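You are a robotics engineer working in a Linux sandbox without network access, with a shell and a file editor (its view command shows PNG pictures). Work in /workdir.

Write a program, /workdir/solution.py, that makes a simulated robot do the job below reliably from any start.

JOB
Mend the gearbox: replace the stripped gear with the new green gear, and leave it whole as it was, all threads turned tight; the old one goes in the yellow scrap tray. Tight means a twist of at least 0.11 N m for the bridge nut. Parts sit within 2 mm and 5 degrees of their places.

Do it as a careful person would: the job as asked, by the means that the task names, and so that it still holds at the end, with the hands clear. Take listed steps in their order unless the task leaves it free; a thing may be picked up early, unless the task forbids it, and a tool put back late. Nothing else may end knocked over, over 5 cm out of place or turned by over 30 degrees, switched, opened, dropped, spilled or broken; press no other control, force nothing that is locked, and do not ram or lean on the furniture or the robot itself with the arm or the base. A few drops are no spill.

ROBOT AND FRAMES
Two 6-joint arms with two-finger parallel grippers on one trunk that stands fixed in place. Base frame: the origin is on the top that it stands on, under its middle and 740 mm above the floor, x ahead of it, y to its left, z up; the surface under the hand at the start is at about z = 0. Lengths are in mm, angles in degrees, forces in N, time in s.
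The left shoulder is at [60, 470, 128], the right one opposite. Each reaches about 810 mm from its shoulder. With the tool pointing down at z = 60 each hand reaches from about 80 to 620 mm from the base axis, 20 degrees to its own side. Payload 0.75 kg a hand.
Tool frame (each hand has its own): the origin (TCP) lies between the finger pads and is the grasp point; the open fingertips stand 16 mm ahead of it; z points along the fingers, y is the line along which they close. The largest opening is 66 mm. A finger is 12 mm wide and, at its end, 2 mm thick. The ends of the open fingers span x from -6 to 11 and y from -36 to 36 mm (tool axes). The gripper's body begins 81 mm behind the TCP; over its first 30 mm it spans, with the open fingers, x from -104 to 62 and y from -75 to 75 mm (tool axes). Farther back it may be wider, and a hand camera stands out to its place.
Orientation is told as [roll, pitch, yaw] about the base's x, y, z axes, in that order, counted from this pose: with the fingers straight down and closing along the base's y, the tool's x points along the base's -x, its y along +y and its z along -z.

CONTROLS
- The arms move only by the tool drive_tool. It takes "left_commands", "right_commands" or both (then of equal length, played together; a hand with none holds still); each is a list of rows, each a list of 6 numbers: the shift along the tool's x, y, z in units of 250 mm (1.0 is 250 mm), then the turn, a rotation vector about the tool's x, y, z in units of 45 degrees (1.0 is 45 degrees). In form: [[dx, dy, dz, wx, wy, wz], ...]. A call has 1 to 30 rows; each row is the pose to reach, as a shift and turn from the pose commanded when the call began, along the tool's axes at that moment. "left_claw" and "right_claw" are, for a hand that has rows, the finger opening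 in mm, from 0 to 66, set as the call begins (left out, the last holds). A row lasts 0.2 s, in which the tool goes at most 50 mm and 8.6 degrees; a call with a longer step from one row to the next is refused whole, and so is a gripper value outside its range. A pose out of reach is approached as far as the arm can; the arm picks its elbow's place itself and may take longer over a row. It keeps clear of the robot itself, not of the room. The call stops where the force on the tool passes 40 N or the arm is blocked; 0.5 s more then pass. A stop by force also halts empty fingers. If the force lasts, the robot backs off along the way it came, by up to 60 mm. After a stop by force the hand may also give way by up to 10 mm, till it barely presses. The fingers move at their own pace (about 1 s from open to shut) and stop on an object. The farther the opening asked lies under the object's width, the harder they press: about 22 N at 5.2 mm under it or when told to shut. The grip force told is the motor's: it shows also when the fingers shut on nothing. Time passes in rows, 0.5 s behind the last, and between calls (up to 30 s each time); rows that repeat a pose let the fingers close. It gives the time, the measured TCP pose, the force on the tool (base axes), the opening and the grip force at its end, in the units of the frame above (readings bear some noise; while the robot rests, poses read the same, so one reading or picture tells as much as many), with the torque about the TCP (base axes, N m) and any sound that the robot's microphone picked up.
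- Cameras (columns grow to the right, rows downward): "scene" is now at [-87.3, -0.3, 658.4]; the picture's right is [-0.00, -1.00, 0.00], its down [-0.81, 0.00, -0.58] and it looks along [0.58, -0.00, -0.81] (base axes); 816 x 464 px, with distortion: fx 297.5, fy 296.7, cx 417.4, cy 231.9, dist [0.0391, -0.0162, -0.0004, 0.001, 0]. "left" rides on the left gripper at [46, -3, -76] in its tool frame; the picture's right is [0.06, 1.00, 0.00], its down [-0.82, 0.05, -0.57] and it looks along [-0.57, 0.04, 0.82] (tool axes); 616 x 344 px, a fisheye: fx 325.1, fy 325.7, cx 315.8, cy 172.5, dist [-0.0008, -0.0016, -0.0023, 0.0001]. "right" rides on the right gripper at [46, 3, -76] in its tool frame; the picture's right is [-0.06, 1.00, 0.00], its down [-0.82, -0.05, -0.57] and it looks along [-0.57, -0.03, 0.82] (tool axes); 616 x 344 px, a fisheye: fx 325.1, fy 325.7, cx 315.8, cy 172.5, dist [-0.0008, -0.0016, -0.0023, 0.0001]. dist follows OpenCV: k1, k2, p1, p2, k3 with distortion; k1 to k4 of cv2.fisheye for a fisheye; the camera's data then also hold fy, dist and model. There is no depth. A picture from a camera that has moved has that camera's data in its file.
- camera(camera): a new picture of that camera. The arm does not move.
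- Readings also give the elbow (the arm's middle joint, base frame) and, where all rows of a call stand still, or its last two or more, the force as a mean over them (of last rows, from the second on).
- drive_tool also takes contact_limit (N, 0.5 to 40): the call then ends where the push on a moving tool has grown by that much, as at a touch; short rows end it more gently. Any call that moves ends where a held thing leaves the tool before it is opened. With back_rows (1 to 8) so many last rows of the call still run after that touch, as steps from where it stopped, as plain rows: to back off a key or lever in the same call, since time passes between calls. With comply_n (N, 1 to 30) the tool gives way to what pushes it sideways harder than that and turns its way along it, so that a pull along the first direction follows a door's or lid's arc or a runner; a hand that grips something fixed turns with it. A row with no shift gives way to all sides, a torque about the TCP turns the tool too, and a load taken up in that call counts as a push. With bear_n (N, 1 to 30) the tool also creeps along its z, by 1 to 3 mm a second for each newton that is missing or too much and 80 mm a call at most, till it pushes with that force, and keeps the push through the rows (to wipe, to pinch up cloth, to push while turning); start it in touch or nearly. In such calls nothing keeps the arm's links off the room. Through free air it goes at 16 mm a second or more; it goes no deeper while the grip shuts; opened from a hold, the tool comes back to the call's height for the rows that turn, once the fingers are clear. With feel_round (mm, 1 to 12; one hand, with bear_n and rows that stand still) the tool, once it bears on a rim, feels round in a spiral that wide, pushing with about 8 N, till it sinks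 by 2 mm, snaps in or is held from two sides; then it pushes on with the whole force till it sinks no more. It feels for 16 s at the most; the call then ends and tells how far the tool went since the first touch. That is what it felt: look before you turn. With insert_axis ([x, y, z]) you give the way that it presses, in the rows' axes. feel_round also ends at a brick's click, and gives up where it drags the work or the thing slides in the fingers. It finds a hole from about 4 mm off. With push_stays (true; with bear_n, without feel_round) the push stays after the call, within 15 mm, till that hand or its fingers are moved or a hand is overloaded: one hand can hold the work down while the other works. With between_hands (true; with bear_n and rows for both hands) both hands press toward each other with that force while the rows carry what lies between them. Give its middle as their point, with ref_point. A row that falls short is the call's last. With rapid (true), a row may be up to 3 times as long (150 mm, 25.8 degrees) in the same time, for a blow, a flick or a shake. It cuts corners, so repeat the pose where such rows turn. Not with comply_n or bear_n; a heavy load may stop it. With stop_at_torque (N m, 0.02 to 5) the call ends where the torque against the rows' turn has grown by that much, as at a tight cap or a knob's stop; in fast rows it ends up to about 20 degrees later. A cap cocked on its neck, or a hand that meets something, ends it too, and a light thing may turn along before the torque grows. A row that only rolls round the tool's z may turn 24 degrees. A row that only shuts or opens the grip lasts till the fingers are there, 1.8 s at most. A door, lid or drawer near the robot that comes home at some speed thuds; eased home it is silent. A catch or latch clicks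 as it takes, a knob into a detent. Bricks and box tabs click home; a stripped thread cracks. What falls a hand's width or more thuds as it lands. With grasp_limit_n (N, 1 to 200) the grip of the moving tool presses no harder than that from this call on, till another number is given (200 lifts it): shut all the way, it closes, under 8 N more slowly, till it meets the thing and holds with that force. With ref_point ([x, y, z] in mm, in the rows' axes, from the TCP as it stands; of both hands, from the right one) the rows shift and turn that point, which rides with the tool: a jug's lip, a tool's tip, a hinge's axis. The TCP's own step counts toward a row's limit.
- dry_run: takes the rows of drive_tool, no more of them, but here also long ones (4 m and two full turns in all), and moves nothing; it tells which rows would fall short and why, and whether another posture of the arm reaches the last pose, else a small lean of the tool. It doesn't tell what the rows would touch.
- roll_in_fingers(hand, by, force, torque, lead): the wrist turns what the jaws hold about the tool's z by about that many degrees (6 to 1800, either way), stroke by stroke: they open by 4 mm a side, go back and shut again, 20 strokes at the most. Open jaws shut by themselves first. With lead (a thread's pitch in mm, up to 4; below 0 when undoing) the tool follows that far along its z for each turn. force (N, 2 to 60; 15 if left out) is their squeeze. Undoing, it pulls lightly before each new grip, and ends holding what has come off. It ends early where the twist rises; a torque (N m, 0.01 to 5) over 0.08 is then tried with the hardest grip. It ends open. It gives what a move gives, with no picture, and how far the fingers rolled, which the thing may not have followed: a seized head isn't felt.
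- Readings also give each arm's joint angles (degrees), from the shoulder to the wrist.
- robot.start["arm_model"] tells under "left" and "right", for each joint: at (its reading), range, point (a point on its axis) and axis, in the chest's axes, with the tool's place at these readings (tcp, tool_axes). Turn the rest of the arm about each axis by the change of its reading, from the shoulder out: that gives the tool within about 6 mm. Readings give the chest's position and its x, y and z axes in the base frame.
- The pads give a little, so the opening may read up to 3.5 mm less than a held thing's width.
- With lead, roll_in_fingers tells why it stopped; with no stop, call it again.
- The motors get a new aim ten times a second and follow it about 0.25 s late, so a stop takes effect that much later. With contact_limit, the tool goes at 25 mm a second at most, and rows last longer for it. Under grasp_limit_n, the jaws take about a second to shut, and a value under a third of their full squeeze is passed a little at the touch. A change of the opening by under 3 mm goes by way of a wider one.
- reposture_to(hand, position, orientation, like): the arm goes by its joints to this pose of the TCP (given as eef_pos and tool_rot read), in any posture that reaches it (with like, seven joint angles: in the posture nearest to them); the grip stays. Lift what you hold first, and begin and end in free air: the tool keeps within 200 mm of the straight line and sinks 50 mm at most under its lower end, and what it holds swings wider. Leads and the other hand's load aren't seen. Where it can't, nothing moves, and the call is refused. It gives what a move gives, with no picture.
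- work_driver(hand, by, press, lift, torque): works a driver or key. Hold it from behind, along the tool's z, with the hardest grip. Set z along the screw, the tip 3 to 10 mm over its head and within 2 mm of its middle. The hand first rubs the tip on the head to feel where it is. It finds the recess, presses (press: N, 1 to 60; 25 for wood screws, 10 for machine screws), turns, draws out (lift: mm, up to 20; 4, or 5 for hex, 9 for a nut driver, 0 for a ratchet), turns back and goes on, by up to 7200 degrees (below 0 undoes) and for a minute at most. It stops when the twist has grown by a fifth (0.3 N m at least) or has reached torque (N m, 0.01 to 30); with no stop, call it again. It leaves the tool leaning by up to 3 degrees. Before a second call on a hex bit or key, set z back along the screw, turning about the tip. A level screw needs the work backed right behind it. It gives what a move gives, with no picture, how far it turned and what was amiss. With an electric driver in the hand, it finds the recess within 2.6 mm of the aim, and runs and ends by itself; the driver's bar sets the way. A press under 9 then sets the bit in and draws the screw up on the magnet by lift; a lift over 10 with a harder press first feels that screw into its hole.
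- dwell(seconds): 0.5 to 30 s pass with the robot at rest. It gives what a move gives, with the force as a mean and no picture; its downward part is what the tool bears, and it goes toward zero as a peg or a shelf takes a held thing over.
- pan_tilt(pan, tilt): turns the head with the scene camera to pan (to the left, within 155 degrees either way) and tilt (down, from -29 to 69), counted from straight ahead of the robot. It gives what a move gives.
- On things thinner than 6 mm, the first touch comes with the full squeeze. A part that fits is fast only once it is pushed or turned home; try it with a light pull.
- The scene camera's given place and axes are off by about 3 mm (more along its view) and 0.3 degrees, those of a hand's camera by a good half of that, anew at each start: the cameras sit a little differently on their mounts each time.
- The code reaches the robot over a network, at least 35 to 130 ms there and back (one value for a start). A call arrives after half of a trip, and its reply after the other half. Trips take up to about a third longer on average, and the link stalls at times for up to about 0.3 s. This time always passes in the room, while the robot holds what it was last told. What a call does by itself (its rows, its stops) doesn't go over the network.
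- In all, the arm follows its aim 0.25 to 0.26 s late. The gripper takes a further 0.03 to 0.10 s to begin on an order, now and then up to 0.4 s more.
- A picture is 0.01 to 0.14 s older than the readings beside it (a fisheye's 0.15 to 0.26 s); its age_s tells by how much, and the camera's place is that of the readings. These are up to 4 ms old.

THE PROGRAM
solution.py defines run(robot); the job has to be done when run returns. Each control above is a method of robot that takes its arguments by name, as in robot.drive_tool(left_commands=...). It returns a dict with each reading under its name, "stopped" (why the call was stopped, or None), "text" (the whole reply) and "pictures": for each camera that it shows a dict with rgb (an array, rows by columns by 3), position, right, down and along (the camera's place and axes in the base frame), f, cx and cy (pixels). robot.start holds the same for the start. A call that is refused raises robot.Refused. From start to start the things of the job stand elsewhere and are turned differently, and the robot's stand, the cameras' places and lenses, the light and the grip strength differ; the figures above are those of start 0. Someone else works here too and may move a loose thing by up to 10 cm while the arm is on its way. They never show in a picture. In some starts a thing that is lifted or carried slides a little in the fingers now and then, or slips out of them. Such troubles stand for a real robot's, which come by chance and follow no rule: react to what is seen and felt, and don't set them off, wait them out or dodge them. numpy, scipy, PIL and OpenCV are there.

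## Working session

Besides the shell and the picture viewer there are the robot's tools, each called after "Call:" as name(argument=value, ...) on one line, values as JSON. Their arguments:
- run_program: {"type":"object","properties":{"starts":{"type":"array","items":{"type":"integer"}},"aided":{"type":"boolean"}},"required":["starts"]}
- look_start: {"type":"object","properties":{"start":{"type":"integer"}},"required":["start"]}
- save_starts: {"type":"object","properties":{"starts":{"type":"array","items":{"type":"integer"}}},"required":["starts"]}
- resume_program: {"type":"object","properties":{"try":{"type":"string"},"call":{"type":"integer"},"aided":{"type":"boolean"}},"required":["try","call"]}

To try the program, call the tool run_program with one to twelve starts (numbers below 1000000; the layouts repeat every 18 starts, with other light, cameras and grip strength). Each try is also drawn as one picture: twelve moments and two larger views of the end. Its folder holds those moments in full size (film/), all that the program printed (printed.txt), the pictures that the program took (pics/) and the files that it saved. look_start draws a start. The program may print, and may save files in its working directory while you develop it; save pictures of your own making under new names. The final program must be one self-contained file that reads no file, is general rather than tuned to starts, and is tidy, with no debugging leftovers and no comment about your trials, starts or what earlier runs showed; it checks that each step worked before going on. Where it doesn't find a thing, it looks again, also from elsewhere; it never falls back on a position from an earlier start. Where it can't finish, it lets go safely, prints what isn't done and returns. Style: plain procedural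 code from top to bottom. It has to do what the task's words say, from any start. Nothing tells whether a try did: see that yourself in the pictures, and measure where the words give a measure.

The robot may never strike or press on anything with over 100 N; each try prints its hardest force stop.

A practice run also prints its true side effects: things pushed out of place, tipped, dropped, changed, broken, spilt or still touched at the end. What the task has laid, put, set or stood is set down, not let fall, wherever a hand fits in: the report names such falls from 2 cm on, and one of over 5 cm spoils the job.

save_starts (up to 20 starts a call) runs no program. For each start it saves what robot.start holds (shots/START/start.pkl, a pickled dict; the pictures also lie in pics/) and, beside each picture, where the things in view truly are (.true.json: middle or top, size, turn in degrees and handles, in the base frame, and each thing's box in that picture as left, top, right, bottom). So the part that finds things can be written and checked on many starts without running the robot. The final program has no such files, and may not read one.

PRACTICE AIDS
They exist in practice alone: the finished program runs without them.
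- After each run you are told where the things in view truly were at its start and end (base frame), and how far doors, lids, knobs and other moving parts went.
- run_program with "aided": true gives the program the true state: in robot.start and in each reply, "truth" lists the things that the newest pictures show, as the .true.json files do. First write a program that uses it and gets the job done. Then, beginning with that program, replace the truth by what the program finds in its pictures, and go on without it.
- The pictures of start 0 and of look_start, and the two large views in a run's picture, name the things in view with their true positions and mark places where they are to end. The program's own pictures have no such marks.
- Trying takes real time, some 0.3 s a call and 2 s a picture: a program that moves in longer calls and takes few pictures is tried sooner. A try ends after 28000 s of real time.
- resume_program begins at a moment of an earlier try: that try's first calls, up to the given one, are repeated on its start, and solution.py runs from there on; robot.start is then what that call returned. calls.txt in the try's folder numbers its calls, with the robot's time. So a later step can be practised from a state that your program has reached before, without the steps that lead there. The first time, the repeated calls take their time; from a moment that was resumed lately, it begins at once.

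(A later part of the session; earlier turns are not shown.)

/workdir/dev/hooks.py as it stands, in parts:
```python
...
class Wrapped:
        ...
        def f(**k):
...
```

Call:
run_program(starts=[160,161,162,163,164,165,166,167,168,169,170,171], aided=true)

```text
start 160: the program ran to its end; ended at 908 s after 654 calls; force stops 0; side effects: none; picture: runs/039_start160/film.png
truly, at the start (base frame, mm): blue gear middle [350.0, -63.0, 62.0], turned -90.0 degrees; green gear middle [268.0, -284.0, 30.0], turned -64.0 degrees; white gear middle [350.0, -132.0, 77.0], turned -90.0 degrees; bearing bridge middle [350.0, -90.0, 88.0], turned -90.0 degrees; bridge nut middle [350.0, 0.0, 91.0], turned -90.0 degrees; bridge nut middle [350.0, -180.0, 91.0], turned -90.0 degrees; output pulley middle [350.0, -132.0, 99.0], turned -90.0 degrees; stripped gear middle [350.0, -97.0, 66.0], turned -90.0 degrees; yellow scrap tray top [370.0, 94.0, 22.0], turned -77.0 degrees; motor pinion middle [350.0, -28.0, 59.0], turned to 0.0 degrees (shut 0.0, open 360.0); yellow scrap tray middle [370.0, 94.0, 29.0], turned -77.0 degrees; gearbox frame middle [350.0, -90.0, 56.0], turned -90.0 degrees; cream project board middle [365.0, -90.0, 16.0], turned -90.0 degrees; gearbox leaflet middle [640.0, -73.0, 133.0], turned -90.0 degrees
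truly, at the end (base frame, mm): blue gear middle [351.0, -63.0, 62.0], turned -90.0 degrees; green gear middle [351.0, -97.0, 66.0], turned 0.0 degrees; white gear middle [351.0, -132.0, 77.0], turned -99.0 degrees; bearing bridge middle [350.0, -90.0, 88.0], turned -90.0 degrees; bridge nut middle [351.0, 0.0, 91.0], turned 40.0 degrees; bridge nut middle [351.0, -180.0, 91.0], turned -9.0 degrees; output pulley middle [351.0, -132.0, 99.0], turned -99.0 degrees; stripped gear middle [369.0, 90.0, 34.0], turned -134.0 degrees; yellow scrap tray top [370.0, 94.0, 22.0], turned -77.0 degrees; yellow scrap tray middle [370.0, 94.0, 29.0], turned -77.0 degrees; gearbox frame middle [351.0, -90.0, 56.0], turned -90.0 degrees; cream project board middle [365.0, -90.0, 16.0], turned -90.0 degrees; motor pinion middle [351.0, -29.0, 59.0], turned to 0.0 degrees (shut 0.0, open 360.0)
truly, parts that move: motor pinion turns from 0 (shut) to 360 (open) degrees: 0 at the start, 0 to 0 on the way, 0 at the end
time 908 calls 654

start 161: the program ran to its end; ended at 908 s after 617 calls; force stops 0; side effects: none; picture: runs/039_start161/film.png
truly, at the start (base frame, mm): blue gear middle [350.0, -63.0, 62.0], turned -90.0 degrees; green gear middle [333.0, -327.0, 30.0], turned -94.0 degrees; white gear middle [350.0, -132.0, 77.0], turned -90.0 degrees; bearing bridge middle [350.0, -90.0, 88.0], turned -90.0 degrees; bridge nut middle [350.0, 0.0, 91.0], turned -90.0 degrees; bridge nut middle [350.0, -180.0, 91.0], turned -90.0 degrees; output pulley middle [350.0, -132.0, 99.0], turned -90.0 degrees; stripped gear middle [350.0, -97.0, 66.0], turned -90.0 degrees; yellow scrap tray top [435.0, 125.0, 22.0], turned -90.0 degrees; motor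 pinion middle [350.0, -28.0, 59.0], turned to 0.0 degrees (shut 0.0, open 360.0); gearbox frame middle [350.0, -90.0, 56.0], turned -90.0 degrees; yellow scrap tray middle [435.0, 125.0, 29.0], turned -90.0 degrees; cream project board middle [365.0, -90.0, 16.0], turned -90.0 degrees; gearbox leaflet middle [635.0, -90.0, 133.0], turned -90.0 degrees
truly, at the end (base frame, mm): blue gear middle [351.0, -63.0, 62.0], turned -90.0 degrees; green gear middle [351.0, -97.0, 66.0], turned -90.0 degrees; white gear middle [351.0, -132.0, 77.0], turned -92.0 degrees; bearing bridge middle [351.0, -90.0, 88.0], turned -90.0 degrees; bridge nut middle [351.0, 0.0, 91.0], turned 51.0 degrees; bridge nut middle [351.0, -180.0, 91.0], turned 55.0 degrees; output pulley middle [351.0, -132.0, 99.0], turned -92.0 degrees; stripped gear middle [434.0, 123.0, 34.0], turned -121.0 degrees; yellow scrap tray top [435.0, 125.0, 22.0], turned -90.0 degrees; gearbox frame middle [351.0, -90.0, 56.0], turned -90.0 degrees; yellow scrap tray middle [435.0, 125.0, 29.0], turned -90.0 degrees; cream project board middle [365.0, -90.0, 16.0], turned -90.0 degrees; motor pinion middle [351.0, -29.0, 59.0], turned to 0.0 degrees (shut 0.0, open 360.0)
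truly, parts that move: motor pinion turns from 0 (shut) to 360 (open) degrees: 0 at the start, 0 to 0 on the way, 0 at the end
time 908 calls 617

start 162: the program ran to its end; ended at 1444 s after 977 calls; force stops 0; side effects: none; picture: runs/039_start162/film.png
truly, at the start (base frame, mm): blue gear middle [250.0, -13.0, 62.0], turned -90.0 degrees; green gear middle [286.0, -258.0, 30.0], turned 105.0 degrees; white gear middle [250.0, -82.0, 77.0], turned -90.0 degrees; bearing bridge middle [250.0, -40.0, 88.0], turned -90.0 degrees; bridge nut middle [250.0, 50.0, 91.0], turned -90.0 degrees; bridge nut middle [250.0, -130.0, 91.0], turned -90.0 degrees; output pulley middle [250.0, -82.0, 99.0], turned -90.0 degrees; stripped gear middle [250.0, -47.0, 66.0], turned -90.0 degrees; yellow scrap tray top [335.0, 175.0, 22.0], turned -90.0 degrees; motor pinion middle [250.0, 22.0, 59.0], turned to 0.0 degrees (shut 0.0, open 360.0); yellow scrap tray middle [335.0, 175.0, 29.0], turned -90.0 degrees; gearbox frame middle [250.0, -40.0, 56.0], turned -90.0 degrees; cream project board middle [265.0, -40.0, 16.0], turned -90.0 degrees; gearbox leaflet middle [542.0, -32.0, 133.0], turned -89.0 degrees
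truly, at the end (base frame, mm): blue gear middle [250.0, -13.0, 62.0], turned -90.0 degrees; green gear middle [250.0, -47.0, 66.0], turned 105.0 degrees; white gear middle [354.0, -127.0, 40.0], turned -72.0 degrees; bearing bridge middle [355.0, -84.0, 43.0], turned -80.0 degrees; bridge nut middle [163.0, 98.0, 24.0], turned 75.0 degrees; bridge nut middle [162.0, -179.0, 24.0], turned 73.0 degrees; output pulley middle [368.0, -123.0, 56.0], turned -72.0 degrees; stripped gear middle [161.0, 1.0, 30.0], turned -90.0 degrees; yellow scrap tray top [335.0, 175.0, 22.0], turned -90.0 degrees; yellow scrap tray middle [335.0, 175.0, 29.0], turned -90.0 degrees; gearbox frame middle [250.0, -40.0, 56.0], turned -90.0 degrees; motor pinion middle [250.0, 22.0, 59.0], turned to -0.0 degrees (shut 0.0, open 360.0); cream project board middle [265.0, -40.0, 16.0], turned -90.0 degrees; gearbox leaflet middle [542.0, -32.0, 133.0], turned -89.0 degrees
truly, parts that move: motor pinion turns from 0 (shut) to 360 (open) degrees: 0 at the start, 0 to 0 on the way, -0 at the end
Setback: the bridge slipped out of the fingers
Setback: the bridge does not show clearly
Setback: the bridge does not show clearly
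Setback: the bridge does not show clearly
Setback: the bridge does not show clearly
Setback: the bridge does not show clearly
Setback: the bridge does not show clearly
Not done: put the bridge back, screw the right nut tight, screw the left nut tight, put the old gear in the tray
time 1443 calls 977

start 163: the program ran to its end; ended at 940 s after 689 calls; force stops 0; side effects: none; picture: runs/039_start163/film.png
truly, at the start (base frame, mm): blue gear middle [350.0, -13.0, 62.0], turned -90.0 degrees; green gear middle [336.0, -252.0, 30.0], turned -56.0 degrees; white gear middle [350.0, -82.0, 77.0], turned -90.0 degrees; bearing bridge middle [350.0, -40.0, 88.0], turned -90.0 degrees; bridge nut middle [350.0, 50.0, 91.0], turned -90.0 degrees; bridge nut middle [350.0, -130.0, 91.0], turned -90.0 degrees; output pulley middle [350.0, -82.0, 99.0], turned -90.0 degrees; stripped gear middle [350.0, -47.0, 66.0], turned -90.0 degrees; yellow scrap tray top [435.0, 175.0, 22.0], turned -90.0 degrees; gearbox frame middle [350.0, -40.0, 56.0], turned -90.0 degrees; motor pinion middle [350.0, 22.0, 59.0], turned to 0.0 degrees (shut 0.0, open 360.0); cream project board middle [365.0, -40.0, 16.0], turned -90.0 degrees; yellow scrap tray middle [435.0, 175.0, 29.0], turned -90.0 degrees; gearbox leaflet middle [635.0, -40.0, 133.0], turned -90.0 degrees
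truly, at the end (base frame, mm): blue gear middle [350.0, -13.0, 62.0], turned -89.0 degrees; green gear middle [350.0, -47.0, 66.0], turned -63.0 degrees; white gear middle [350.0, -81.0, 77.0], turned -89.0 degrees; bearing bridge middle [350.0, -39.0, 88.0], turned -90.0 degrees; bridge nut middle [351.0, 50.0, 91.0], turned 45.0 degrees; bridge nut middle [350.0, -130.0, 91.0], turned 65.0 degrees; output pulley middle [350.0, -81.0, 99.0], turned -89.0 degrees; stripped gear middle [435.0, 175.0, 34.0], turned -135.0 degrees; yellow scrap tray top [435.0, 175.0, 22.0], turned -90.0 degrees; yellow scrap tray middle [435.0, 175.0, 29.0], turned -90.0 degrees; gearbox frame middle [350.0, -40.0, 56.0], turned -90.0 degrees; motor pinion middle [350.0, 22.0, 59.0], turned to -0.0 degrees (shut 0.0, open 360.0); cream project board middle [365.0, -40.0, 16.0], turned -90.0 degrees
truly, parts that move: motor pinion turns from 0 (shut) to 360 (open) degrees: 0 at the start, 0 to 0 on the way, -0 at the end
time 940 calls 689

start 164: the program ran to its end; ended at 913 s after 660 calls; force stops 0; side effects: none; picture: runs/039_start164/film.png
truly, at the start (base frame, mm): blue gear middle [350.0, -13.0, 62.0], turned -90.0 degrees; green gear middle [374.0, -196.0, 30.0], turned -151.0 degrees; white gear middle [350.0, -81.0, 77.0], turned -90.0 degrees; bearing bridge middle [350.0, -40.0, 88.0], turned -90.0 degrees; bridge nut middle [350.0, 50.0, 91.0], turned -90.0 degrees; bridge nut middle [350.0, -130.0, 91.0], turned -90.0 degrees; output pulley middle [350.0, -81.0, 99.0], turned -90.0 degrees; stripped gear middle [350.0, -47.0, 66.0], turned -90.0 degrees; yellow scrap tray top [435.0, 175.0, 22.0], turned -90.0 degrees; gearbox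 frame middle [350.0, -40.0, 56.0], turned -90.0 degrees; motor pinion middle [350.0, 22.0, 59.0], turned to 0.0 degrees (shut 0.0, open 360.0); yellow scrap tray middle [435.0, 175.0, 29.0], turned -90.0 degrees; cream project board middle [365.0, -40.0, 16.0], turned -90.0 degrees; gearbox leaflet middle [641.0, -52.0, 133.0], turned -90.0 degrees
truly, at the end (base frame, mm): blue gear middle [351.0, -13.0, 62.0], turned -90.0 degrees; green gear middle [351.0, -47.0, 66.0], turned -150.0 degrees; white gear middle [351.0, -81.0, 77.0], turned -94.0 degrees; bearing bridge middle [350.0, -40.0, 88.0], turned -90.0 degrees; bridge nut middle [351.0, 50.0, 91.0], turned 10.0 degrees; bridge nut middle [351.0, -130.0, 91.0], turned -20.0 degrees; output pulley middle [351.0, -81.0, 99.0], turned -94.0 degrees; stripped gear middle [434.0, 173.0, 34.0], turned -135.0 degrees; yellow scrap tray top [435.0, 175.0, 22.0], turned -90.0 degrees; yellow scrap tray middle [435.0, 175.0, 29.0], turned -90.0 degrees; gearbox frame middle [351.0, -40.0, 56.0], turned -90.0 degrees; motor pinion middle [351.0, 22.0, 59.0], turned to 0.0 degrees (shut 0.0, open 360.0); cream project board middle [365.0, -40.0, 16.0], turned -90.0 degrees
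truly, parts that move: motor pinion turns from 0 (shut) to 360 (open) degrees: 0 at the start, 0 to 0 on the way, 0 at the end
Setback: something is in the way of the left hand
time 913 calls 660

start 165: the program ran to its end; ended at 956 s after 633 calls; force stops 0; side effects: none; picture: runs/039_start165/film.png
truly, at the start (base frame, mm): blue gear middle [300.0, -63.0, 62.0], turned -90.0 degrees; green gear middle [230.0, -338.0, 30.0], turned 14.0 degrees; white gear middle [300.0, -131.0, 77.0], turned -90.0 degrees; bearing bridge middle [300.0, -90.0, 88.0], turned -90.0 degrees; bridge nut middle [300.0, 0.0, 91.0], turned -90.0 degrees; bridge nut middle [300.0, -180.0, 91.0], turned -90.0 degrees; output pulley middle [300.0, -131.0, 99.0], turned -90.0 degrees; stripped gear middle [300.0, -97.0, 66.0], turned -90.0 degrees; yellow scrap tray top [385.0, 125.0, 22.0], turned -90.0 degrees; motor pinion middle [300.0, -28.0, 59.0], turned to 0.0 degrees (shut 0.0, open 360.0); gearbox frame middle [300.0, -90.0, 56.0], turned -90.0 degrees; yellow scrap tray middle [385.0, 125.0, 29.0], turned -90.0 degrees; cream project board middle [315.0, -90.0, 16.0], turned -90.0 degrees; gearbox leaflet middle [585.0, -90.0, 133.0], turned -90.0 degrees
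truly, at the end (base frame, mm): blue gear middle [300.0, -62.0, 62.0], turned -90.0 degrees; green gear middle [300.0, -97.0, 66.0], turned 15.0 degrees; white gear middle [300.0, -131.0, 77.0], turned -89.0 degrees; bearing bridge middle [300.0, -89.0, 88.0], turned -90.0 degrees; bridge nut middle [300.0, 1.0, 91.0], turned 47.0 degrees; bridge nut middle [300.0, -179.0, 91.0], turned 53.0 degrees; output pulley middle [300.0, -131.0, 99.0], turned -89.0 degrees; stripped gear middle [388.0, 124.0, 34.0], turned -164.0 degrees; yellow scrap tray top [385.0, 125.0, 22.0], turned -90.0 degrees; yellow scrap tray middle [385.0, 125.0, 29.0], turned -90.0 degrees; gearbox frame middle [300.0, -89.0, 56.0], turned -90.0 degrees; cream project board middle [315.0, -90.0, 16.0], turned -90.0 degrees; motor pinion middle [300.0, -28.0, 59.0], turned to 0.0 degrees (shut 0.0, open 360.0); gearbox leaflet middle [585.0, -90.0, 133.0], turned -90.0 degrees
truly, parts that move: motor pinion turns from 0 (shut) to 360 (open) degrees: 0 at the start, 0 to 0 on the way, 0 at the end
time 956 calls 633

start 166: the program ran to its end; ended at 985 s after 737 calls; force stops 0; side effects: none; picture: runs/039_start166/film.png
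truly, at the start (base frame, mm): blue gear middle [350.0, -13.0, 62.0], turned -90.0 degrees; green gear middle [299.0, -324.0, 30.0], turned -90.0 degrees; white gear middle [350.0, -82.0, 77.0], turned -90.0 degrees; bearing bridge middle [350.0, -40.0, 88.0], turned -90.0 degrees; bridge nut middle [350.0, 50.0, 91.0], turned -90.0 degrees; bridge nut middle [350.0, -130.0, 91.0], turned -90.0 degrees; output pulley middle [350.0, -82.0, 99.0], turned -90.0 degrees; stripped gear middle [350.0, -47.0, 66.0], turned -90.0 degrees; yellow scrap tray top [435.0, 175.0, 22.0], turned -90.0 degrees; motor pinion middle [350.0, 22.0, 59.0], turned to 0.0 degrees (shut 0.0, open 360.0); gearbox frame middle [350.0, -40.0, 56.0], turned -90.0 degrees; cream project board middle [365.0, -40.0, 16.0], turned -90.0 degrees; yellow scrap tray middle [435.0, 175.0, 29.0], turned -90.0 degrees; gearbox leaflet middle [635.0, -40.0, 133.0], turned -90.0 degrees
truly, at the end (base frame, mm): blue gear middle [350.0, -13.0, 62.0], turned -90.0 degrees; green gear middle [350.0, -47.0, 66.0], turned -92.0 degrees; white gear middle [350.0, -82.0, 77.0], turned -74.0 degrees; bearing bridge middle [350.0, -40.0, 88.0], turned -91.0 degrees; bridge nut middle [351.0, 50.0, 91.0], turned 33.0 degrees; bridge nut middle [350.0, -130.0, 91.0], turned 61.0 degrees; output pulley middle [350.0, -82.0, 99.0], turned -74.0 degrees; stripped gear middle [435.0, 171.0, 34.0], turned -151.0 degrees; yellow scrap tray top [435.0, 175.0, 22.0], turned -90.0 degrees; yellow scrap tray middle [435.0, 175.0, 29.0], turned -90.0 degrees; motor pinion middle [350.0, 21.0, 59.0], turned to -0.0 degrees (shut 0.0, open 360.0); gearbox frame middle [350.0, -40.0, 56.0], turned -90.0 degrees; cream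 project board middle [365.0, -40.0, 16.0], turned -90.0 degrees
truly, parts that move: motor pinion turns from 0 (shut) to 360 (open) degrees: 0 at the start, 0 to 0 on the way, -0 at the end
Setback: the bridge does not go on
time 985 calls 737

start 167: the program ran to its end; ended at 894 s after 651 calls; force stops 0; side effects: none; picture: runs/039_start167/film.png
truly, at the start (base frame, mm): blue gear middle [250.0, -13.0, 62.0], turned -90.0 degrees; green gear middle [304.0, -261.0, 30.0], turned 135.0 degrees; white gear middle [250.0, -82.0, 77.0], turned -90.0 degrees; bearing bridge middle [250.0, -40.0, 88.0], turned -90.0 degrees; bridge nut middle [250.0, 50.0, 91.0], turned -90.0 degrees; bridge nut middle [250.0, -130.0, 91.0], turned -90.0 degrees; output pulley middle [250.0, -82.0, 99.0], turned -90.0 degrees; stripped gear middle [250.0, -47.0, 66.0], turned -90.0 degrees; yellow scrap tray top [335.0, 175.0, 22.0], turned -90.0 degrees; yellow scrap tray middle [335.0, 175.0, 29.0], turned -90.0 degrees; motor pinion middle [250.0, 22.0, 59.0], turned to 0.0 degrees (shut 0.0, open 360.0); gearbox frame middle [250.0, -40.0, 56.0], turned -90.0 degrees; cream project board middle [265.0, -40.0, 16.0], turned -90.0 degrees; gearbox leaflet middle [542.0, -57.0, 133.0], turned -91.0 degrees
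truly, at the end (base frame, mm): blue gear middle [250.0, -13.0, 62.0], turned -90.0 degrees; green gear middle [250.0, -47.0, 66.0], turned 135.0 degrees; white gear middle [250.0, -82.0, 77.0], turned -51.0 degrees; bearing bridge middle [250.0, -40.0, 88.0], turned -90.0 degrees; bridge nut middle [251.0, 50.0, 91.0], turned 33.0 degrees; bridge nut middle [250.0, -130.0, 91.0], turned 66.0 degrees; output pulley middle [250.0, -82.0, 99.0], turned -51.0 degrees; stripped gear middle [335.0, 175.0, 34.0], turned -134.0 degrees; yellow scrap tray top [335.0, 175.0, 22.0], turned -90.0 degrees; yellow scrap tray middle [335.0, 175.0, 29.0], turned -90.0 degrees; motor pinion middle [250.0, 21.0, 59.0], turned to -0.0 degrees (shut 0.0, open 360.0); gearbox frame middle [250.0, -40.0, 56.0], turned -90.0 degrees; cream project board middle [265.0, -40.0, 16.0], turned -90.0 degrees; gearbox leaflet middle [542.0, -57.0, 133.0], turned -91.0 degrees
truly, parts that move: motor pinion turns from 0 (shut) to 360 (open) degrees: 0 at the start, 0 to 0 on the way, -0 at the end
time 894 calls 651

start 168: the program ran to its end; ended at 916 s after 609 calls; force stops 0; side effects: none; picture: runs/039_start168/film.png
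truly, at the start (base frame, mm): blue gear middle [350.0, -13.0, 62.0], turned -90.0 degrees; green gear middle [249.0, -15.0, 30.0], turned 3.0 degrees; white gear middle [350.0, -81.0, 77.0], turned -90.0 degrees; bearing bridge middle [350.0, -40.0, 88.0], turned -90.0 degrees; bridge nut middle [350.0, 50.0, 91.0], turned -90.0 degrees; bridge nut middle [350.0, -130.0, 91.0], turned -90.0 degrees; output pulley middle [350.0, -81.0, 99.0], turned -90.0 degrees; stripped gear middle [350.0, -47.0, 66.0], turned -90.0 degrees; yellow scrap tray top [435.0, 175.0, 22.0], turned -90.0 degrees; motor pinion middle [350.0, 22.0, 59.0], turned to -0.0 degrees (shut 0.0, open 360.0); gearbox frame middle [350.0, -40.0, 56.0], turned -90.0 degrees; yellow scrap tray middle [435.0, 175.0, 29.0], turned -90.0 degrees; cream project board middle [365.0, -40.0, 16.0], turned -90.0 degrees; gearbox leaflet middle [640.0, -50.0, 133.0], turned -90.0 degrees
truly, at the end (base frame, mm): blue gear middle [350.0, -12.0, 62.0], turned -90.0 degrees; green gear middle [350.0, -46.0, 66.0], turned 60.0 degrees; white gear middle [350.0, -81.0, 77.0], turned -92.0 degrees; bearing bridge middle [350.0, -39.0, 88.0], turned -90.0 degrees; bridge nut middle [350.0, 50.0, 91.0], turned 23.0 degrees; bridge nut middle [350.0, -130.0, 91.0], turned 53.0 degrees; output pulley middle [350.0, -81.0, 99.0], turned -92.0 degrees; stripped gear middle [437.0, 176.0, 34.0], turned -149.0 degrees; yellow scrap tray top [435.0, 175.0, 22.0], turned -90.0 degrees; yellow scrap tray middle [435.0, 175.0, 29.0], turned -90.0 degrees; motor pinion middle [350.0, 22.0, 59.0], turned to -0.0 degrees (shut 0.0, open 360.0); gearbox frame middle [350.0, -40.0, 56.0], turned -90.0 degrees; cream project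 board middle [365.0, -40.0, 16.0], turned -90.0 degrees
truly, parts that move: motor pinion turns from 0 (shut) to 360 (open) degrees: -0 at the start, -0 to -0 on the way, -0 at the end
time 916 calls 609

start 169: the program ran to its end; ended at 1017 s after 741 calls; force stops 0; side effects: none; picture: runs/039_start169/film.png
truly, at the start (base frame, mm): blue gear middle [350.0, 37.0, 62.0], turned -90.0 degrees; green gear middle [386.0, -231.0, 30.0], turned -22.0 degrees; white gear middle [350.0, -31.0, 77.0], turned -90.0 degrees; bearing bridge middle [350.0, 10.0, 88.0], turned -90.0 degrees; bridge nut middle [350.0, 100.0, 91.0], turned -90.0 degrees; bridge nut middle [350.0, -80.0, 91.0], turned -90.0 degrees; output pulley middle [350.0, -31.0, 99.0], turned -90.0 degrees; stripped gear middle [350.0, 3.0, 66.0], turned -90.0 degrees; yellow scrap tray top [435.0, 225.0, 22.0], turned -90.0 degrees; motor pinion middle [350.0, 72.0, 59.0], turned to 0.0 degrees (shut 0.0, open 360.0); gearbox frame middle [350.0, 10.0, 56.0], turned -90.0 degrees; yellow scrap tray middle [435.0, 225.0, 29.0], turned -90.0 degrees; cream project board middle [365.0, 10.0, 16.0], turned -90.0 degrees; gearbox leaflet middle [635.0, 10.0, 133.0], turned -90.0 degrees
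truly, at the end (base frame, mm): blue gear middle [350.0, 37.0, 62.0], turned -90.0 degrees; green gear middle [350.0, 3.0, 66.0], turned -16.0 degrees; white gear middle [350.0, -32.0, 77.0], turned -93.0 degrees; bearing bridge middle [351.0, 10.0, 88.0], turned -90.0 degrees; bridge nut middle [351.0, 100.0, 91.0], turned 45.0 degrees; bridge nut middle [350.0, -80.0, 91.0], turned 48.0 degrees; output pulley middle [350.0, -32.0, 99.0], turned -93.0 degrees; stripped gear middle [436.0, 222.0, 34.0], turned -150.0 degrees; yellow scrap tray top [435.0, 225.0, 22.0], turned -90.0 degrees; yellow scrap tray middle [435.0, 225.0, 29.0], turned -90.0 degrees; motor pinion middle [350.0, 71.0, 59.0], turned to 0.0 degrees (shut 0.0, open 360.0); gearbox frame middle [350.0, 10.0, 56.0], turned -90.0 degrees; cream project board middle [365.0, 10.0, 16.0], turned -90.0 degrees; yellow duster middle [134.0, -721.0, 23.0], its own corners [[194.0, -819.0, 13.0], [105.0, -807.0, 20.0], [12.0, -637.0, 21.0], [243.0, -643.0, 29.0]], 37% lying open
truly, parts that move: motor pinion turns from 0 (shut) to 360 (open) degrees: 0 at the start, 0 to 0 on the way, 0 at the end
time 1017 calls 741

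start 170: the program ran to its end; ended at 1012 s after 742 calls; force stops 0; side effects: none; picture: runs/039_start170/film.png
truly, at the start (base frame, mm): blue gear middle [300.0, 37.0, 62.0], turned -90.0 degrees; green gear middle [162.0, -185.0, 30.0], turned -125.0 degrees; white gear middle [300.0, -32.0, 77.0], turned -90.0 degrees; bearing bridge middle [300.0, 10.0, 88.0], turned -90.0 degrees; bridge nut middle [300.0, 100.0, 91.0], turned -90.0 degrees; bridge nut middle [300.0, -80.0, 91.0], turned -90.0 degrees; output pulley middle [300.0, -32.0, 99.0], turned -90.0 degrees; stripped gear middle [300.0, 3.0, 66.0], turned -90.0 degrees; yellow scrap tray top [297.0, 191.0, 22.0], turned 78.0 degrees; gearbox frame middle [300.0, 10.0, 56.0], turned -90.0 degrees; yellow scrap tray middle [297.0, 191.0, 29.0], turned 78.0 degrees; motor pinion middle [300.0, 72.0, 59.0], turned to 0.0 degrees (shut 0.0, open 360.0); cream project board middle [315.0, 10.0, 16.0], turned -90.0 degrees; gearbox leaflet middle [585.0, 10.0, 133.0], turned -90.0 degrees
truly, at the end (base frame, mm): blue gear middle [301.0, 37.0, 62.0], turned -90.0 degrees; green gear middle [300.0, 3.0, 66.0], turned -120.0 degrees; white gear middle [300.0, -32.0, 77.0], turned -80.0 degrees; bearing bridge middle [300.0, 10.0, 88.0], turned -90.0 degrees; bridge nut middle [301.0, 100.0, 91.0], turned 82.0 degrees; bridge nut middle [300.0, -80.0, 91.0], turned 61.0 degrees; output pulley middle [300.0, -32.0, 99.0], turned -80.0 degrees; stripped gear middle [299.0, 187.0, 34.0], turned -90.0 degrees; yellow scrap tray top [301.0, 190.0, 22.0], turned 78.0 degrees; yellow scrap tray middle [301.0, 190.0, 29.0], turned 78.0 degrees; motor pinion middle [300.0,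 71.0, 59.0], turned to 0.0 degrees (shut 0.0, open 360.0); gearbox frame middle [300.0, 10.0, 56.0], turned -90.0 degrees; cream project board middle [315.0, 10.0, 16.0], turned -90.0 degrees
truly, parts that move: motor pinion turns from 0 (shut) to 360 (open) degrees: 0 at the start, 0 to 0 on the way, 0 at the end
time 1012 calls 742

start 171: the program ran to its end; ended at 902 s after 654 calls; force stops 0; side effects: none; picture: runs/039_start171/film.png
truly, at the start (base frame, mm): blue gear middle [350.0, -13.0, 62.0], turned -90.0 degrees; green gear middle [392.0, -199.0, 30.0], turned -172.0 degrees; white gear middle [350.0, -81.0, 77.0], turned -90.0 degrees; bearing bridge middle [350.0, -40.0, 88.0], turned -90.0 degrees; bridge nut middle [350.0, 50.0, 91.0], turned -90.0 degrees; bridge nut middle [350.0, -130.0, 91.0], turned -90.0 degrees; output pulley middle [350.0, -81.0, 99.0], turned -90.0 degrees; stripped gear middle [350.0, -47.0, 66.0], turned -90.0 degrees; yellow scrap tray top [435.0, 175.0, 22.0], turned -90.0 degrees; motor pinion middle [350.0, 22.0, 59.0], turned to 0.0 degrees (shut 0.0, open 360.0); gearbox frame middle [350.0, -40.0, 56.0], turned -90.0 degrees; yellow scrap tray middle [435.0, 175.0, 29.0], turned -90.0 degrees; cream project board middle [365.0, -40.0, 16.0], turned -90.0 degrees; gearbox leaflet middle [644.0, -21.0, 133.0], turned -90.0 degrees
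truly, at the end (base frame, mm): blue gear middle [350.0, -12.0, 62.0], turned -90.0 degrees; green gear middle [350.0, -47.0, 66.0], turned 180.0 degrees; white gear middle [350.0, -81.0, 77.0], turned -96.0 degrees; bearing bridge middle [350.0, -39.0, 88.0], turned -90.0 degrees; bridge nut middle [350.0, 50.0, 91.0], turned -74.0 degrees; bridge nut middle [350.0, -130.0, 91.0], turned 41.0 degrees; output pulley middle [350.0, -81.0, 99.0], turned -96.0 degrees; stripped gear middle [443.0, 173.0, 34.0], turned -120.0 degrees; yellow scrap tray top [440.0, 175.0, 22.0], turned -90.0 degrees; yellow scrap tray middle [440.0, 175.0, 29.0], turned -90.0 degrees; motor pinion middle [350.0, 22.0, 59.0], turned to -0.0 degrees (shut 0.0, open 360.0); gearbox frame middle [350.0, -40.0, 56.0], turned -90.0 degrees; cream project board middle [365.0, -40.0, 16.0], turned -90.0 degrees
truly, parts that move: motor pinion turns from 0 (shut) to 360 (open) degrees: 0 at the start, 0 to 0 on the way, -0 at the end
time 902 calls 654
```

```bash
cd /workdir && grep -n -E "STEP|SETB|REPLY" runs/039_start162/trace.txt | cut -c1-200 | head -40
```

```text
2:   1    1s  STEP 0 find_things
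5:   4    8s  STEP 1 take_off left nut
97: 101  164s  STEP 2 take_off right nut
185: 204  329s  STEP 3 take_off bridge
211: 227  365s  STEP 4 take_off old gear
237: 249  392s  STEP 5 fit_gear new gear
273: 286  438s  STEP 6 fit_bridge bridge
287: 305  458s  SETBACK the bridge slipped out of the fingers
288: 305  458s  STEP 6 fit_bridge bridge
359: 414  623s  SETBACK the bridge does not show clearly
360: 414  623s  STEP 6 fit_bridge bridge
430: 527  787s  SETBACK the bridge does not show clearly
431: 527  787s  STEP 6 fit_bridge bridge
501: 640  949s  SETBACK the bridge does not show clearly
502: 640  949s  STEP 6 fit_bridge bridge
572: 752 1113s  SETBACK the bridge does not show clearly
573: 752 1113s  STEP 6 fit_bridge bridge
643: 862 1274s  SETBACK the bridge does not show clearly
644: 862 1274s  STEP 6 fit_bridge bridge
714: 974 1436s  SETBACK the bridge does not show clearly
```

View /workdir/runs/039_start162/film.png

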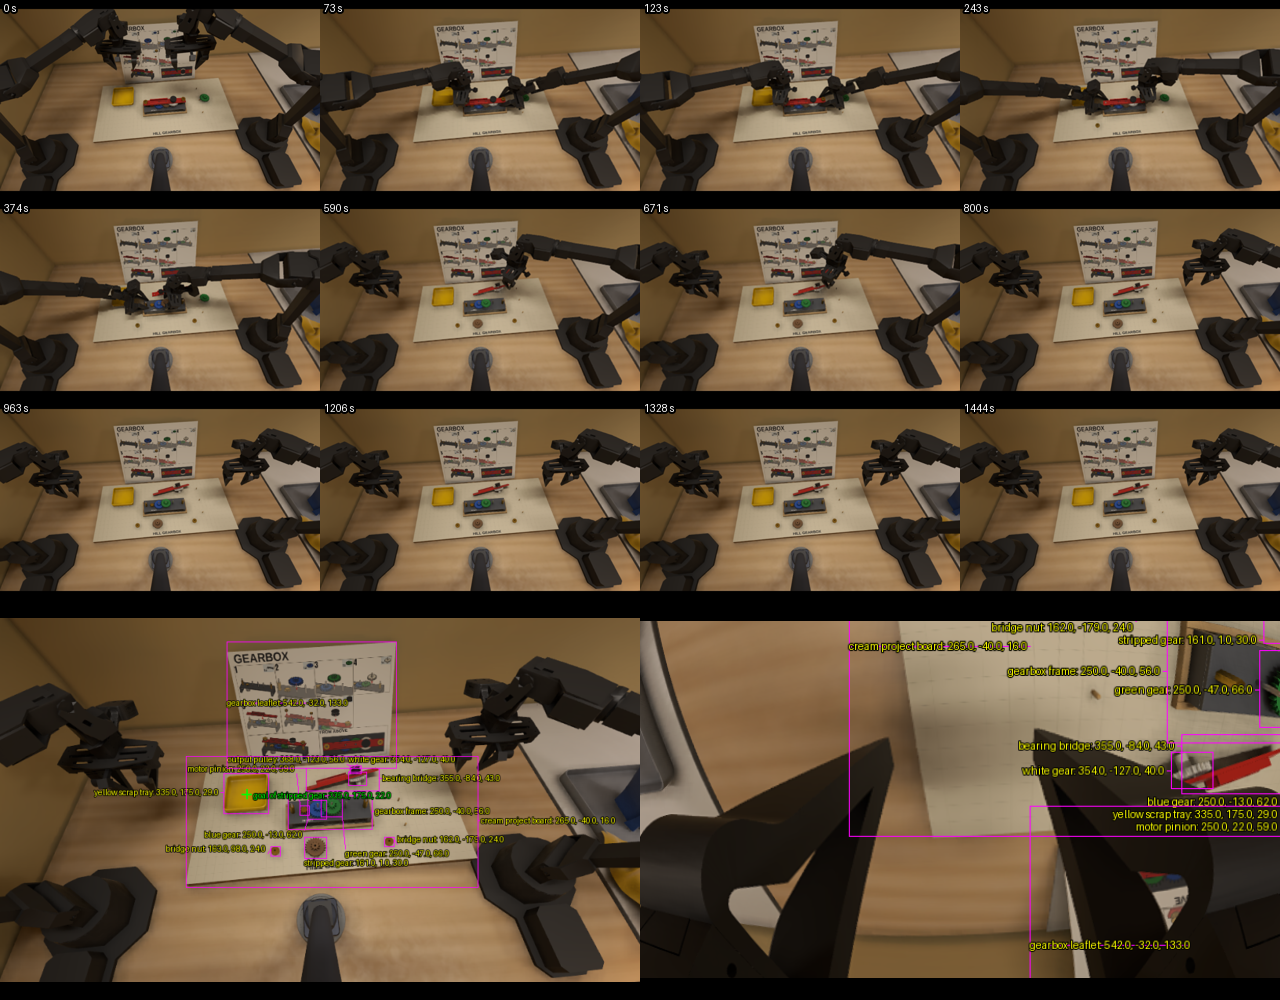

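```bash
cd /workdir && sed -n 273,325p runs/039_start162/trace.txt | cut -c1-260; cat dev/pick.py; ls runs/039_start162/pics | sed -n 60,80p
```

```text
 286  438s  STEP 6 fit_bridge bridge
 286  438s  > pick right bridge
 288  440s   travel right 44.0 -> [ 87.3 -50.9 100.7] tilt[ 0.2 -5.2] yaw -90.3 F[-0.6  1.5  1.5] Mz -0.03 w 43.8
 289  440s   locate right bridge 35.0 -> True 0.78/114 [ 88.7 -40.5  38.7][-10.2   0.    0. ]
 292  444s   settle right 1.5 -> [ 88.1 -50.3  75.5] tilt[ 0.1 -4.7] yaw -89.9 F[-2.  -1.6 -1.8] Mz 0.06 w 43.8
 293  444s   locate right bridge 15.0 -> True 0.79/112 [ 89.1 -40.7  38.8][-10.2  -0.4  -0.1]
 295  446s   settle right 1.0 -> [ 89.5 -49.9  69.1] tilt[-0.3 -4.8] yaw -90.0 F[ 1.7  2.2 -0.4] Mz -0.06 w 43.8
 297  448s   locate right bridge 8.0 -> True 0.77/88 [ 89.  -40.9  38.5][-10.2  -1.   -0.1]
 300  451s   settle right 1.2 3.0 -> [ 89.  -50.9  53.9] tilt[-1.3 -5.1] yaw -90.0 F[ 3.9  3.7 -1.4] Mz 0.07 w 43.8
 301  452s    fingers right 0.0 -> [ 89.1 -50.6  53.9] tilt[-1.3 -5.1] yaw -90.0 F[ 2.   2.7 -0.1] Mz 0.01 w 25.5
 301  452s   take right bridge -> [ 89.1 -50.6  53.9] tilt[-1.3 -5.1] yaw -90.0 F[ 2.   2.7 -0.1] Mz 0.01 w 25.5 held [ 89.  -40.9  38.5][-10.2  -1.   -0.1]
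 303  454s   TRUE white gear [89, -84, 57] y-91 t11; bearing bridge [89, -40, 67] y-90 t11; output pulley [89, -79, 78] y-91 t11
 303  454s   inspect right -> 0.69/75 0.68/74 0.69/76 0.70/76 off [-0.  -1.1  0.9  0.2 -0.3 -0.1]
 303  454s  > steady left
 305  458s  SETBACK the bridge slipped out of the fingers
 305  458s  STEP 6 fit_bridge bridge
 305  458s  > search right bridge
 306  460s    touch [  4.9  89.6 100. ] tilt[-0.3 51.9] yaw -89.6 F[ 0.9 -0.7 -1.7] Mz 0.06 w 41.8
 309  467s   travel left -> [  0.3 366.6 201.2] tilt[-0.1  1. ] yaw -0.8 F[ 0.5 -0.4  1.3] Mz -0.03 w 41.8
 311  473s   travel right 66.0 -> [  24.5 -127.8  167.5] tilt[-0.3 -0.3] yaw 53.8 F[ 0.4 -0.7  2.7] Mz -0.02 w 66.0
 312  473s   TRUE white gear [104, -87, 40] y-72 t43; bearing bridge [105, -44, 43] y-80 t42; output pulley [118, -83, 56] y-72 t43
 312  473s   locate right bridge 25.0 -> False 0.38/78 0.17/33 [ 87.4 -43.   36.2][-10.2   0.    0. ]
 315  479s   travel right -> [  -4.  -288.5  199.6] tilt[-0.2 -0.7] yaw -0.2 F[-1.  -0.1  0.3] Mz 0.02 w 66.0
 318  483s   travel right 66.0 -> [  37.2 -105.2  166.6] tilt[-0.1  0. ] yaw 54.8 F[0.6 0.4 1.7] Mz -0.03 w 66.0
 319  483s   locate right bridge 25.0 -> False 0.31/69 0.21/46 [ 87.4 -43.   36.2][-10.2   0.    0. ]
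 321  486s   travel right 66.0 -> [  22.2 -160.   165.6] tilt[ 0.1 -0.3] yaw 51.0 F[2.  3.4 1.8] Mz 0.05 w 66.0
 322  486s   locate right bridge 25.0 -> False 0.36/78 0.17/37 [ 87.4 -43.   36.2][-10.2   0.    0. ]
 324  489s   travel right 66.0 -> [ 40.2 -11.5 162.5] tilt[0.2 0.5] yaw 60.7 F[-1.  -2.1 -0.5] Mz 0.08 w 66.0
 325  489s   locate right bridge 25.0 -> False 0.11/22 0.16/33 [ 87.4 -43.   36.2][-10.2   0.    0. ]
 328  494s   travel right 66.0 -> [-126.8 -181.   164.7] tilt[-0.5 -0.2] yaw 74.8 F[0.1 1.8 0.1] Mz 0.00 w 66.0
 329  494s   locate right bridge 25.0 -> True 0.49/28 [ 97.4 -50.3  37.5][-10.3  -0.4  -4.1]
 329  494s  > pick right bridge
 332  502s   travel right 44.0 -> [ 94.7 -58.7  98.2] tilt[-0.6 -4.5] yaw -94.2 F[0.7 1.7 0.9] Mz -0.02 w 44.0
 333  502s   locate right bridge 35.0 -> False 0.11/14 [ 97.4 -50.3  37.5][-10.3  -0.4  -4.1]
 333  502s   locate right bridge 25.0 -> False 0.11/14 0.11/14 0.44/48 [ 97.4 -50.3  37.5][-10.3  -0.4  -4.1]
 333  502s   > search right bridge
 336  511s    travel right 66.0 -> [  33.3 -133.9  167.4] tilt[-0.2 -0.4] yaw 52.5 F[3.6 3.  1.3] Mz -0.05 w 66.0
 337  511s    locate right bridge 25.0 -> False 0.18/39 0.15/32 [ 97.4 -50.3  37.5][-10.3  -0.4  -4.1]
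 340  516s    travel right -> [  -4.3 -289.8  199. ] tilt[ 0.1 -0.2] yaw -0.2 F[2.4 2.7 1. ] Mz 0.03 w 66.0
 343  520s    travel right 66.0 -> [  36.1 -103.6  166.7] tilt[-0.2 -0.1] yaw 54.6 F[0.4 1.6 1.1] Mz -0.07 w 66.0
 344  520s    locate right bridge 25.0 -> False 0.14/32 0.21/46 [ 97.4 -50.3  37.5][-10.3  -0.4  -4.1]
 346  523s    travel right 66.0 -> [  24.  -161.   165.7] tilt[-0.1 -0.1] yaw 50.9 F[2.3 2.8 0. ] Mz -0.01 w 66.0
 347  523s    locate right bridge 25.0 -> False 0.12/27 0.14/31 [ 97.4 -50.3  37.5][-10.3  -0.4  -4.1]
 349  526s    travel right 66.0 -> [ 38.9 -12.4 165. ] tilt[0.1 0.3] yaw 60.8 F[-1.8 -4.8 -1.6] Mz 0.03 w 66.0
 350  526s    locate right bridge 25.0 -> False 0.12/23 0.16/35 [ 97.4 -50.3  37.5][-10.3  -0.4  -4.1]
 352  531s    travel right 66.0 -> [   1.5 -297.2  165.3] tilt[-0.3 -0.7] yaw 33.7 F[1.6 2.4 1.3] Mz -0.07 w 66.0
 353  531s    locate right bridge 25.0 -> False 0.38/21 [ 97.4 -50.3  37.5][-10.3  -0.4  -4.1]
 355  534s    travel right 66.0 -> [-126.4 -182.1  162.9] tilt[-0.2  0.3] yaw 75.0 F[-0.5 -3.1 -1.9] Mz -0.04 w 66.0
 356  534s    locate right bridge 25.0 -> True 0.50/29 [100.8 -50.2  37.7][-10.4  -0.2  -2.5]
 359  543s   travel right 44.0 -> [102.4 -59.8  99. ] tilt[-0.5 -4.5] yaw -92.6 F[0.7 1.  2.3] Mz -0.04 w 44.0
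 360  543s   locate right bridge 35.0 -> False 0.12/16 [100.8 -50.2  37.7][-10.4  -0.2  -2.5]
 360  543s   locate right bridge 25.0 -> False 0.12/16 0.12/16 0.35/47 [100.8 -50.2  37.7][-10.4  -0.2  -2.5]
 360  543s   > search right bridge
"""pick.py run:call ... [-c cols -s scale -w width]"""
import sys,argparse
sys.path.insert(0,'/workdir/dev')
from show import *
a=argparse.ArgumentParser(); a.add_argument('what',nargs='+'); a.add_argument('-c',type=int,default=3); a.add_argument('-s',type=float,default=1.5); a.add_argument('-w',type=int,default=340); a=a.parse_args()
ims=[]
for w in a.what:
    run,n=w.split(':'); n=int(n); d,T=load(run); ts=[t for t in T if t['call']==n]; c=pic(d,ts[0]); last={}
    for t in ts: last[(len(t['shape']),t['shape'][0].colour)]=t
    m=overlay(c,[(t['shape'],t['result'][0],t['others']) for t in last.values()],a.s)
    k=max(0,int((m.shape[1]-a.w*a.s)/2)); m=np.ascontiguousarray(m[:,k:m.shape[1]-k]); cv2.putText(m,w[4:]+' '+' '.join('%.2f/%d'%t['result'][1:] for t in last.values()),(4,14),0,.5,(0,255,255)); ims.append(m)
sheet(ims,min(a.c,len(ims)))
254_right.png
259_right.json
259_right.png
265_right.json
265_right.png
270_right.json
270_right.png
273_right.json
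273_right.png
280_right.json
280_right.png
283_right.json
283_right.png
288_right.json
288_right.png
294_right.json
294_right.png
299_right.json
299_right.png
302_right.json
302_right.png
```

```bash
cd /workdir && grep -h -B14 "slipped" runs/0[23]*/trace.txt | grep -E "SETBACK|take (right|left)|STEP" | cut -c1-120 | head -70; grep -c "slipped" runs/*/printed.txt | grep -v ":0"; ls runs | wc -l
```

```text
  99  162s   take left left nut -> [ -0.4  90.1 110.6] tilt[0.1 0. ] yaw 84.1 F[0.1 0.4 0.4] Mz -0.04 w 18.7 held [ 0. 9
 105  170s  SETBACK the left nut slipped out of the fingers
 528  703s   take right bridge -> [ 90.  -35.   55.1] tilt[ 0.4 -4.5] yaw -89.8 F[-3.8 -3.4  0.3] Mz -0.03 w 25.4 held [
 530  706s  SETBACK the bridge slipped out of the fingers
  94  152s   take left left nut -> [  0.6  90.8 112.4] tilt[ 0.  -0.1] yaw 93.8 F[-1.1  1.6 -0.5] Mz 0.04 w 17.6 held [ 
 101  161s  SETBACK the left nut slipped out of the fingers
 204  330s   take right right nut -> [  0.7 -90.7 112.7] tilt[0.1 0.2] yaw -159.7 F[-1.8 -0.3  0.2] Mz 0.03 w 17.8 held 
 210  338s  SETBACK the right nut slipped out of the fingers
 105  158s   take left left nut -> [  0.   88.5 112.8] tilt[-0.3  0.4] yaw 92.5 F[-0.2  0.5 -0.4] Mz -0.06 w 17.6 held [
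 111  166s  SETBACK the left nut slipped out of the fingers
 287  416s  STEP 6 fit_bridge bridge
 298  426s   take right bridge -> [ 89.2 -50.3  53.7] tilt[ 0.7 -4.8] yaw -90.5 F[-0.5  0.4  0.8] Mz -0.05 w 25.4 held [
 300  429s  SETBACK the bridge slipped out of the fingers
  89  143s   take left left nut -> [ -1.3  89.3 112. ] tilt[0.3 0.1] yaw 99.8 F[-0.3  0.8  0.1] Mz 0.04 w 17.5 held [ 0.
  96  152s  SETBACK the left nut slipped out of the fingers
 591  780s  SETBACK the bridge does not show on the gearbox
 591  780s  STEP 6 fit_bridge bridge
 603  791s   take right bridge -> [ -2.3 -11.7  94.5] tilt[  0.3 -14.7] yaw -89.7 F[-1.2 -0.7  2.4] Mz 0.09 w 28.9 held 
 605  796s  SETBACK the bridge slipped out of the fingers
 303  452s  STEP 6 fit_bridge bridge
 313  461s   take right bridge -> [ 87.7 -49.9  53.8] tilt[ 0.8 -4.6] yaw -90.6 F[-1.  -1.1  0.3] Mz 0.01 w 25.5 held [ 
 315  464s  SETBACK the bridge slipped out of the fingers
 198  308s   take right right nut -> [ -1.7 -89.9 110.7] tilt[0.4 0.3] yaw -160.7 F[-1.8 -0.7 -0.3] Mz 0.01 w 17.4 held 
 205  317s  SETBACK the right nut slipped out of the fingers
 255  381s  STEP 3 take_off bridge
 268  402s   take right bridge -> [ -0.4 -12.   93.8] tilt[  0. -15.] yaw -90.0 F[-0.1  1.2  0.6] Mz 0.08 w 25.5 held [ 
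 271  409s  SETBACK the bridge slipped out of the fingers
 300  435s   take right bridge -> [ -0.8 -12.5  96.2] tilt[  0.2 -14.8] yaw -90.2 F[ 0.6  0.2 -0.1] Mz 0.00 w 25.5 held 
 303  443s  SETBACK the bridge slipped out of the fingers
 270  404s   take right bridge -> [  0.2 -11.9  94.4] tilt[ -0.1 -15.2] yaw -90.0 F[1.3 1.3 0.1] Mz 0.07 w 25.5 held [ 0
 280  412s  SETBACK the bridge slipped out of the fingers
 294  424s   take right bridge -> [  0.3 -11.9  95.7] tilt[ -0.1 -14.8] yaw -90.2 F[0.7 0.1 0.9] Mz -0.01 w 25.5 held [ 
 309  436s  SETBACK the bridge slipped out of the fingers
 286  438s  STEP 6 fit_bridge bridge
 301  452s   take right bridge -> [ 89.1 -50.6  53.9] tilt[-1.3 -5.1] yaw -90.0 F[ 2.   2.7 -0.1] Mz 0.01 w 25.5 held [ 
 305  458s  SETBACK the bridge slipped out of the fingers
runs/025_start5/printed.txt:1
runs/026_start26/printed.txt:1
runs/027_start10/printed.txt:1
runs/027_start20/printed.txt:1
runs/027_start26/printed.txt:1
runs/030_start18/printed.txt:1
runs/030_start30/printed.txt:1
runs/033_start122/printed.txt:1
runs/037_start143/printed.txt:1
runs/037_start148/printed.txt:1
runs/037_start149/printed.txt:2
runs/038_start149/printed.txt:2
runs/039_start162/printed.txt:1
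119
```

```bash
cd /workdir && ls runs/039_start162/pics | sed -n 80,100p; cat dev/show.py; sed -n 300,312p runs/039_start162/calls.txt | cut -c1-250; python3 - <<'E'
import sys; sys.path.insert(0,'dev')
import cv2,numpy as np,glob
fs=sorted(glob.glob('runs/039_start162/pics/*_right.png'))
fs=[f for f in fs if 300<=int(f.split('/')[-1][:3])<=335]
print(fs)
ims=[cv2.imread(f) for f in fs[:6]]
cv2.imwrite('pics/m.png',np.vstack([np.hstack(ims[i:i+2]) for i in (0,2,4)]))
E
```

```text
302_right.png
308_right.json
308_right.png
312_right.json
312_right.png
316_right.json
316_right.png
327_right.json
327_right.png
332_right.json
332_right.png
336_right.json
336_right.png
340_right.json
340_right.png
346_right.json
346_right.png
356_right.json
356_right.png
360_scene.json
360_scene.png
"""show.py run call [call...] [-c cols] : overlays of the tracks on those pictures"""
import sys,glob,pickle
from PIL import Image
for f in ('src/a_base','src/b_shapes','src/c_vision','dev/ov'): exec(open('/workdir/%s.py'%f).read())
def load(run):
    d=glob.glob('/workdir/runs/%s*'%run)[0]; return d,pickle.load(open(d+'/tracks.pkl','rb'))
def pic(d,t):
    cams=[int(l.split()[0]) for l in open(d+'/calls.txt') if 'camera' in l]
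    fs=sorted((x for x in glob.glob(d+'/pics/*.png')),key=lambda x:int(x.split('/')[-1].split('_')[0]))
    f=fs[cams.index(t['call'])-len(cams)] if t['call'] else d+'/pics/000_scene.png'
    c=dict(t['c']); c['rgb']=np.array(Image.open(f).convert('RGB')); h,w=c['rgb'].shape[:2]
    c['hidden']=np.unpackbits(t['hidden'])[:h*w].reshape(h,w)>0; develop(c,t['gain']); return c
if __name__=='__main__':
    import argparse
    a=argparse.ArgumentParser(); a.add_argument('run'); a.add_argument('calls',type=int,nargs='+'); a.add_argument('-c',type=int,default=3); a.add_argument('-s',type=float,default=1.5); a.add_argument('-w',type=int,default=340); a=a.parse_args()
    d,T=load(a.run); ims=[]
    for n in a.calls:
        ts=[t for t in T if t['call']==n]; c=pic(d,ts[0]); last={}
        for t in ts: last[(len(t['shape']),t['shape'][0].colour)]=t
        m=overlay(c,[(t['shape'],t['result'][0],t['others']) for t in last.values()],a.s)
        k=max(0,int((m.shape[1]-a.w*a.s)/2)); m=np.ascontiguousarray(m[:,k:m.shape[1]-k]); cv2.putText(m,'%d '%n+' '.join('%.2f/%d'%t['result'][1:] for t in last.values()),(4,14),0,.5,(0,255,255)); ims.append(m)
    sheet(ims,min(a.c,len(ims)))
300 451.4 s drive_tool
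301 452.4 s drive_tool
302 454.1 s drive_tool
303 454.2 s camera
304 456.4 s drive_tool
305 458.2 s drive_tool
306 459.5 s drive_tool
307 460.9 s drive_tool
308 466.0 s drive_tool
309 467.0 s drive_tool
310 472.3 s drive_tool
311 473.4 s drive_tool
312 473.5 s camera
['runs/039_start162/pics/302_right.png', 'runs/039_start162/pics/308_right.png', 'runs/039_start162/pics/312_right.png', 'runs/039_start162/pics/316_right.png', 'runs/039_start162/pics/327_right.png', 'runs/039_start162/pics/332_right.png']
```

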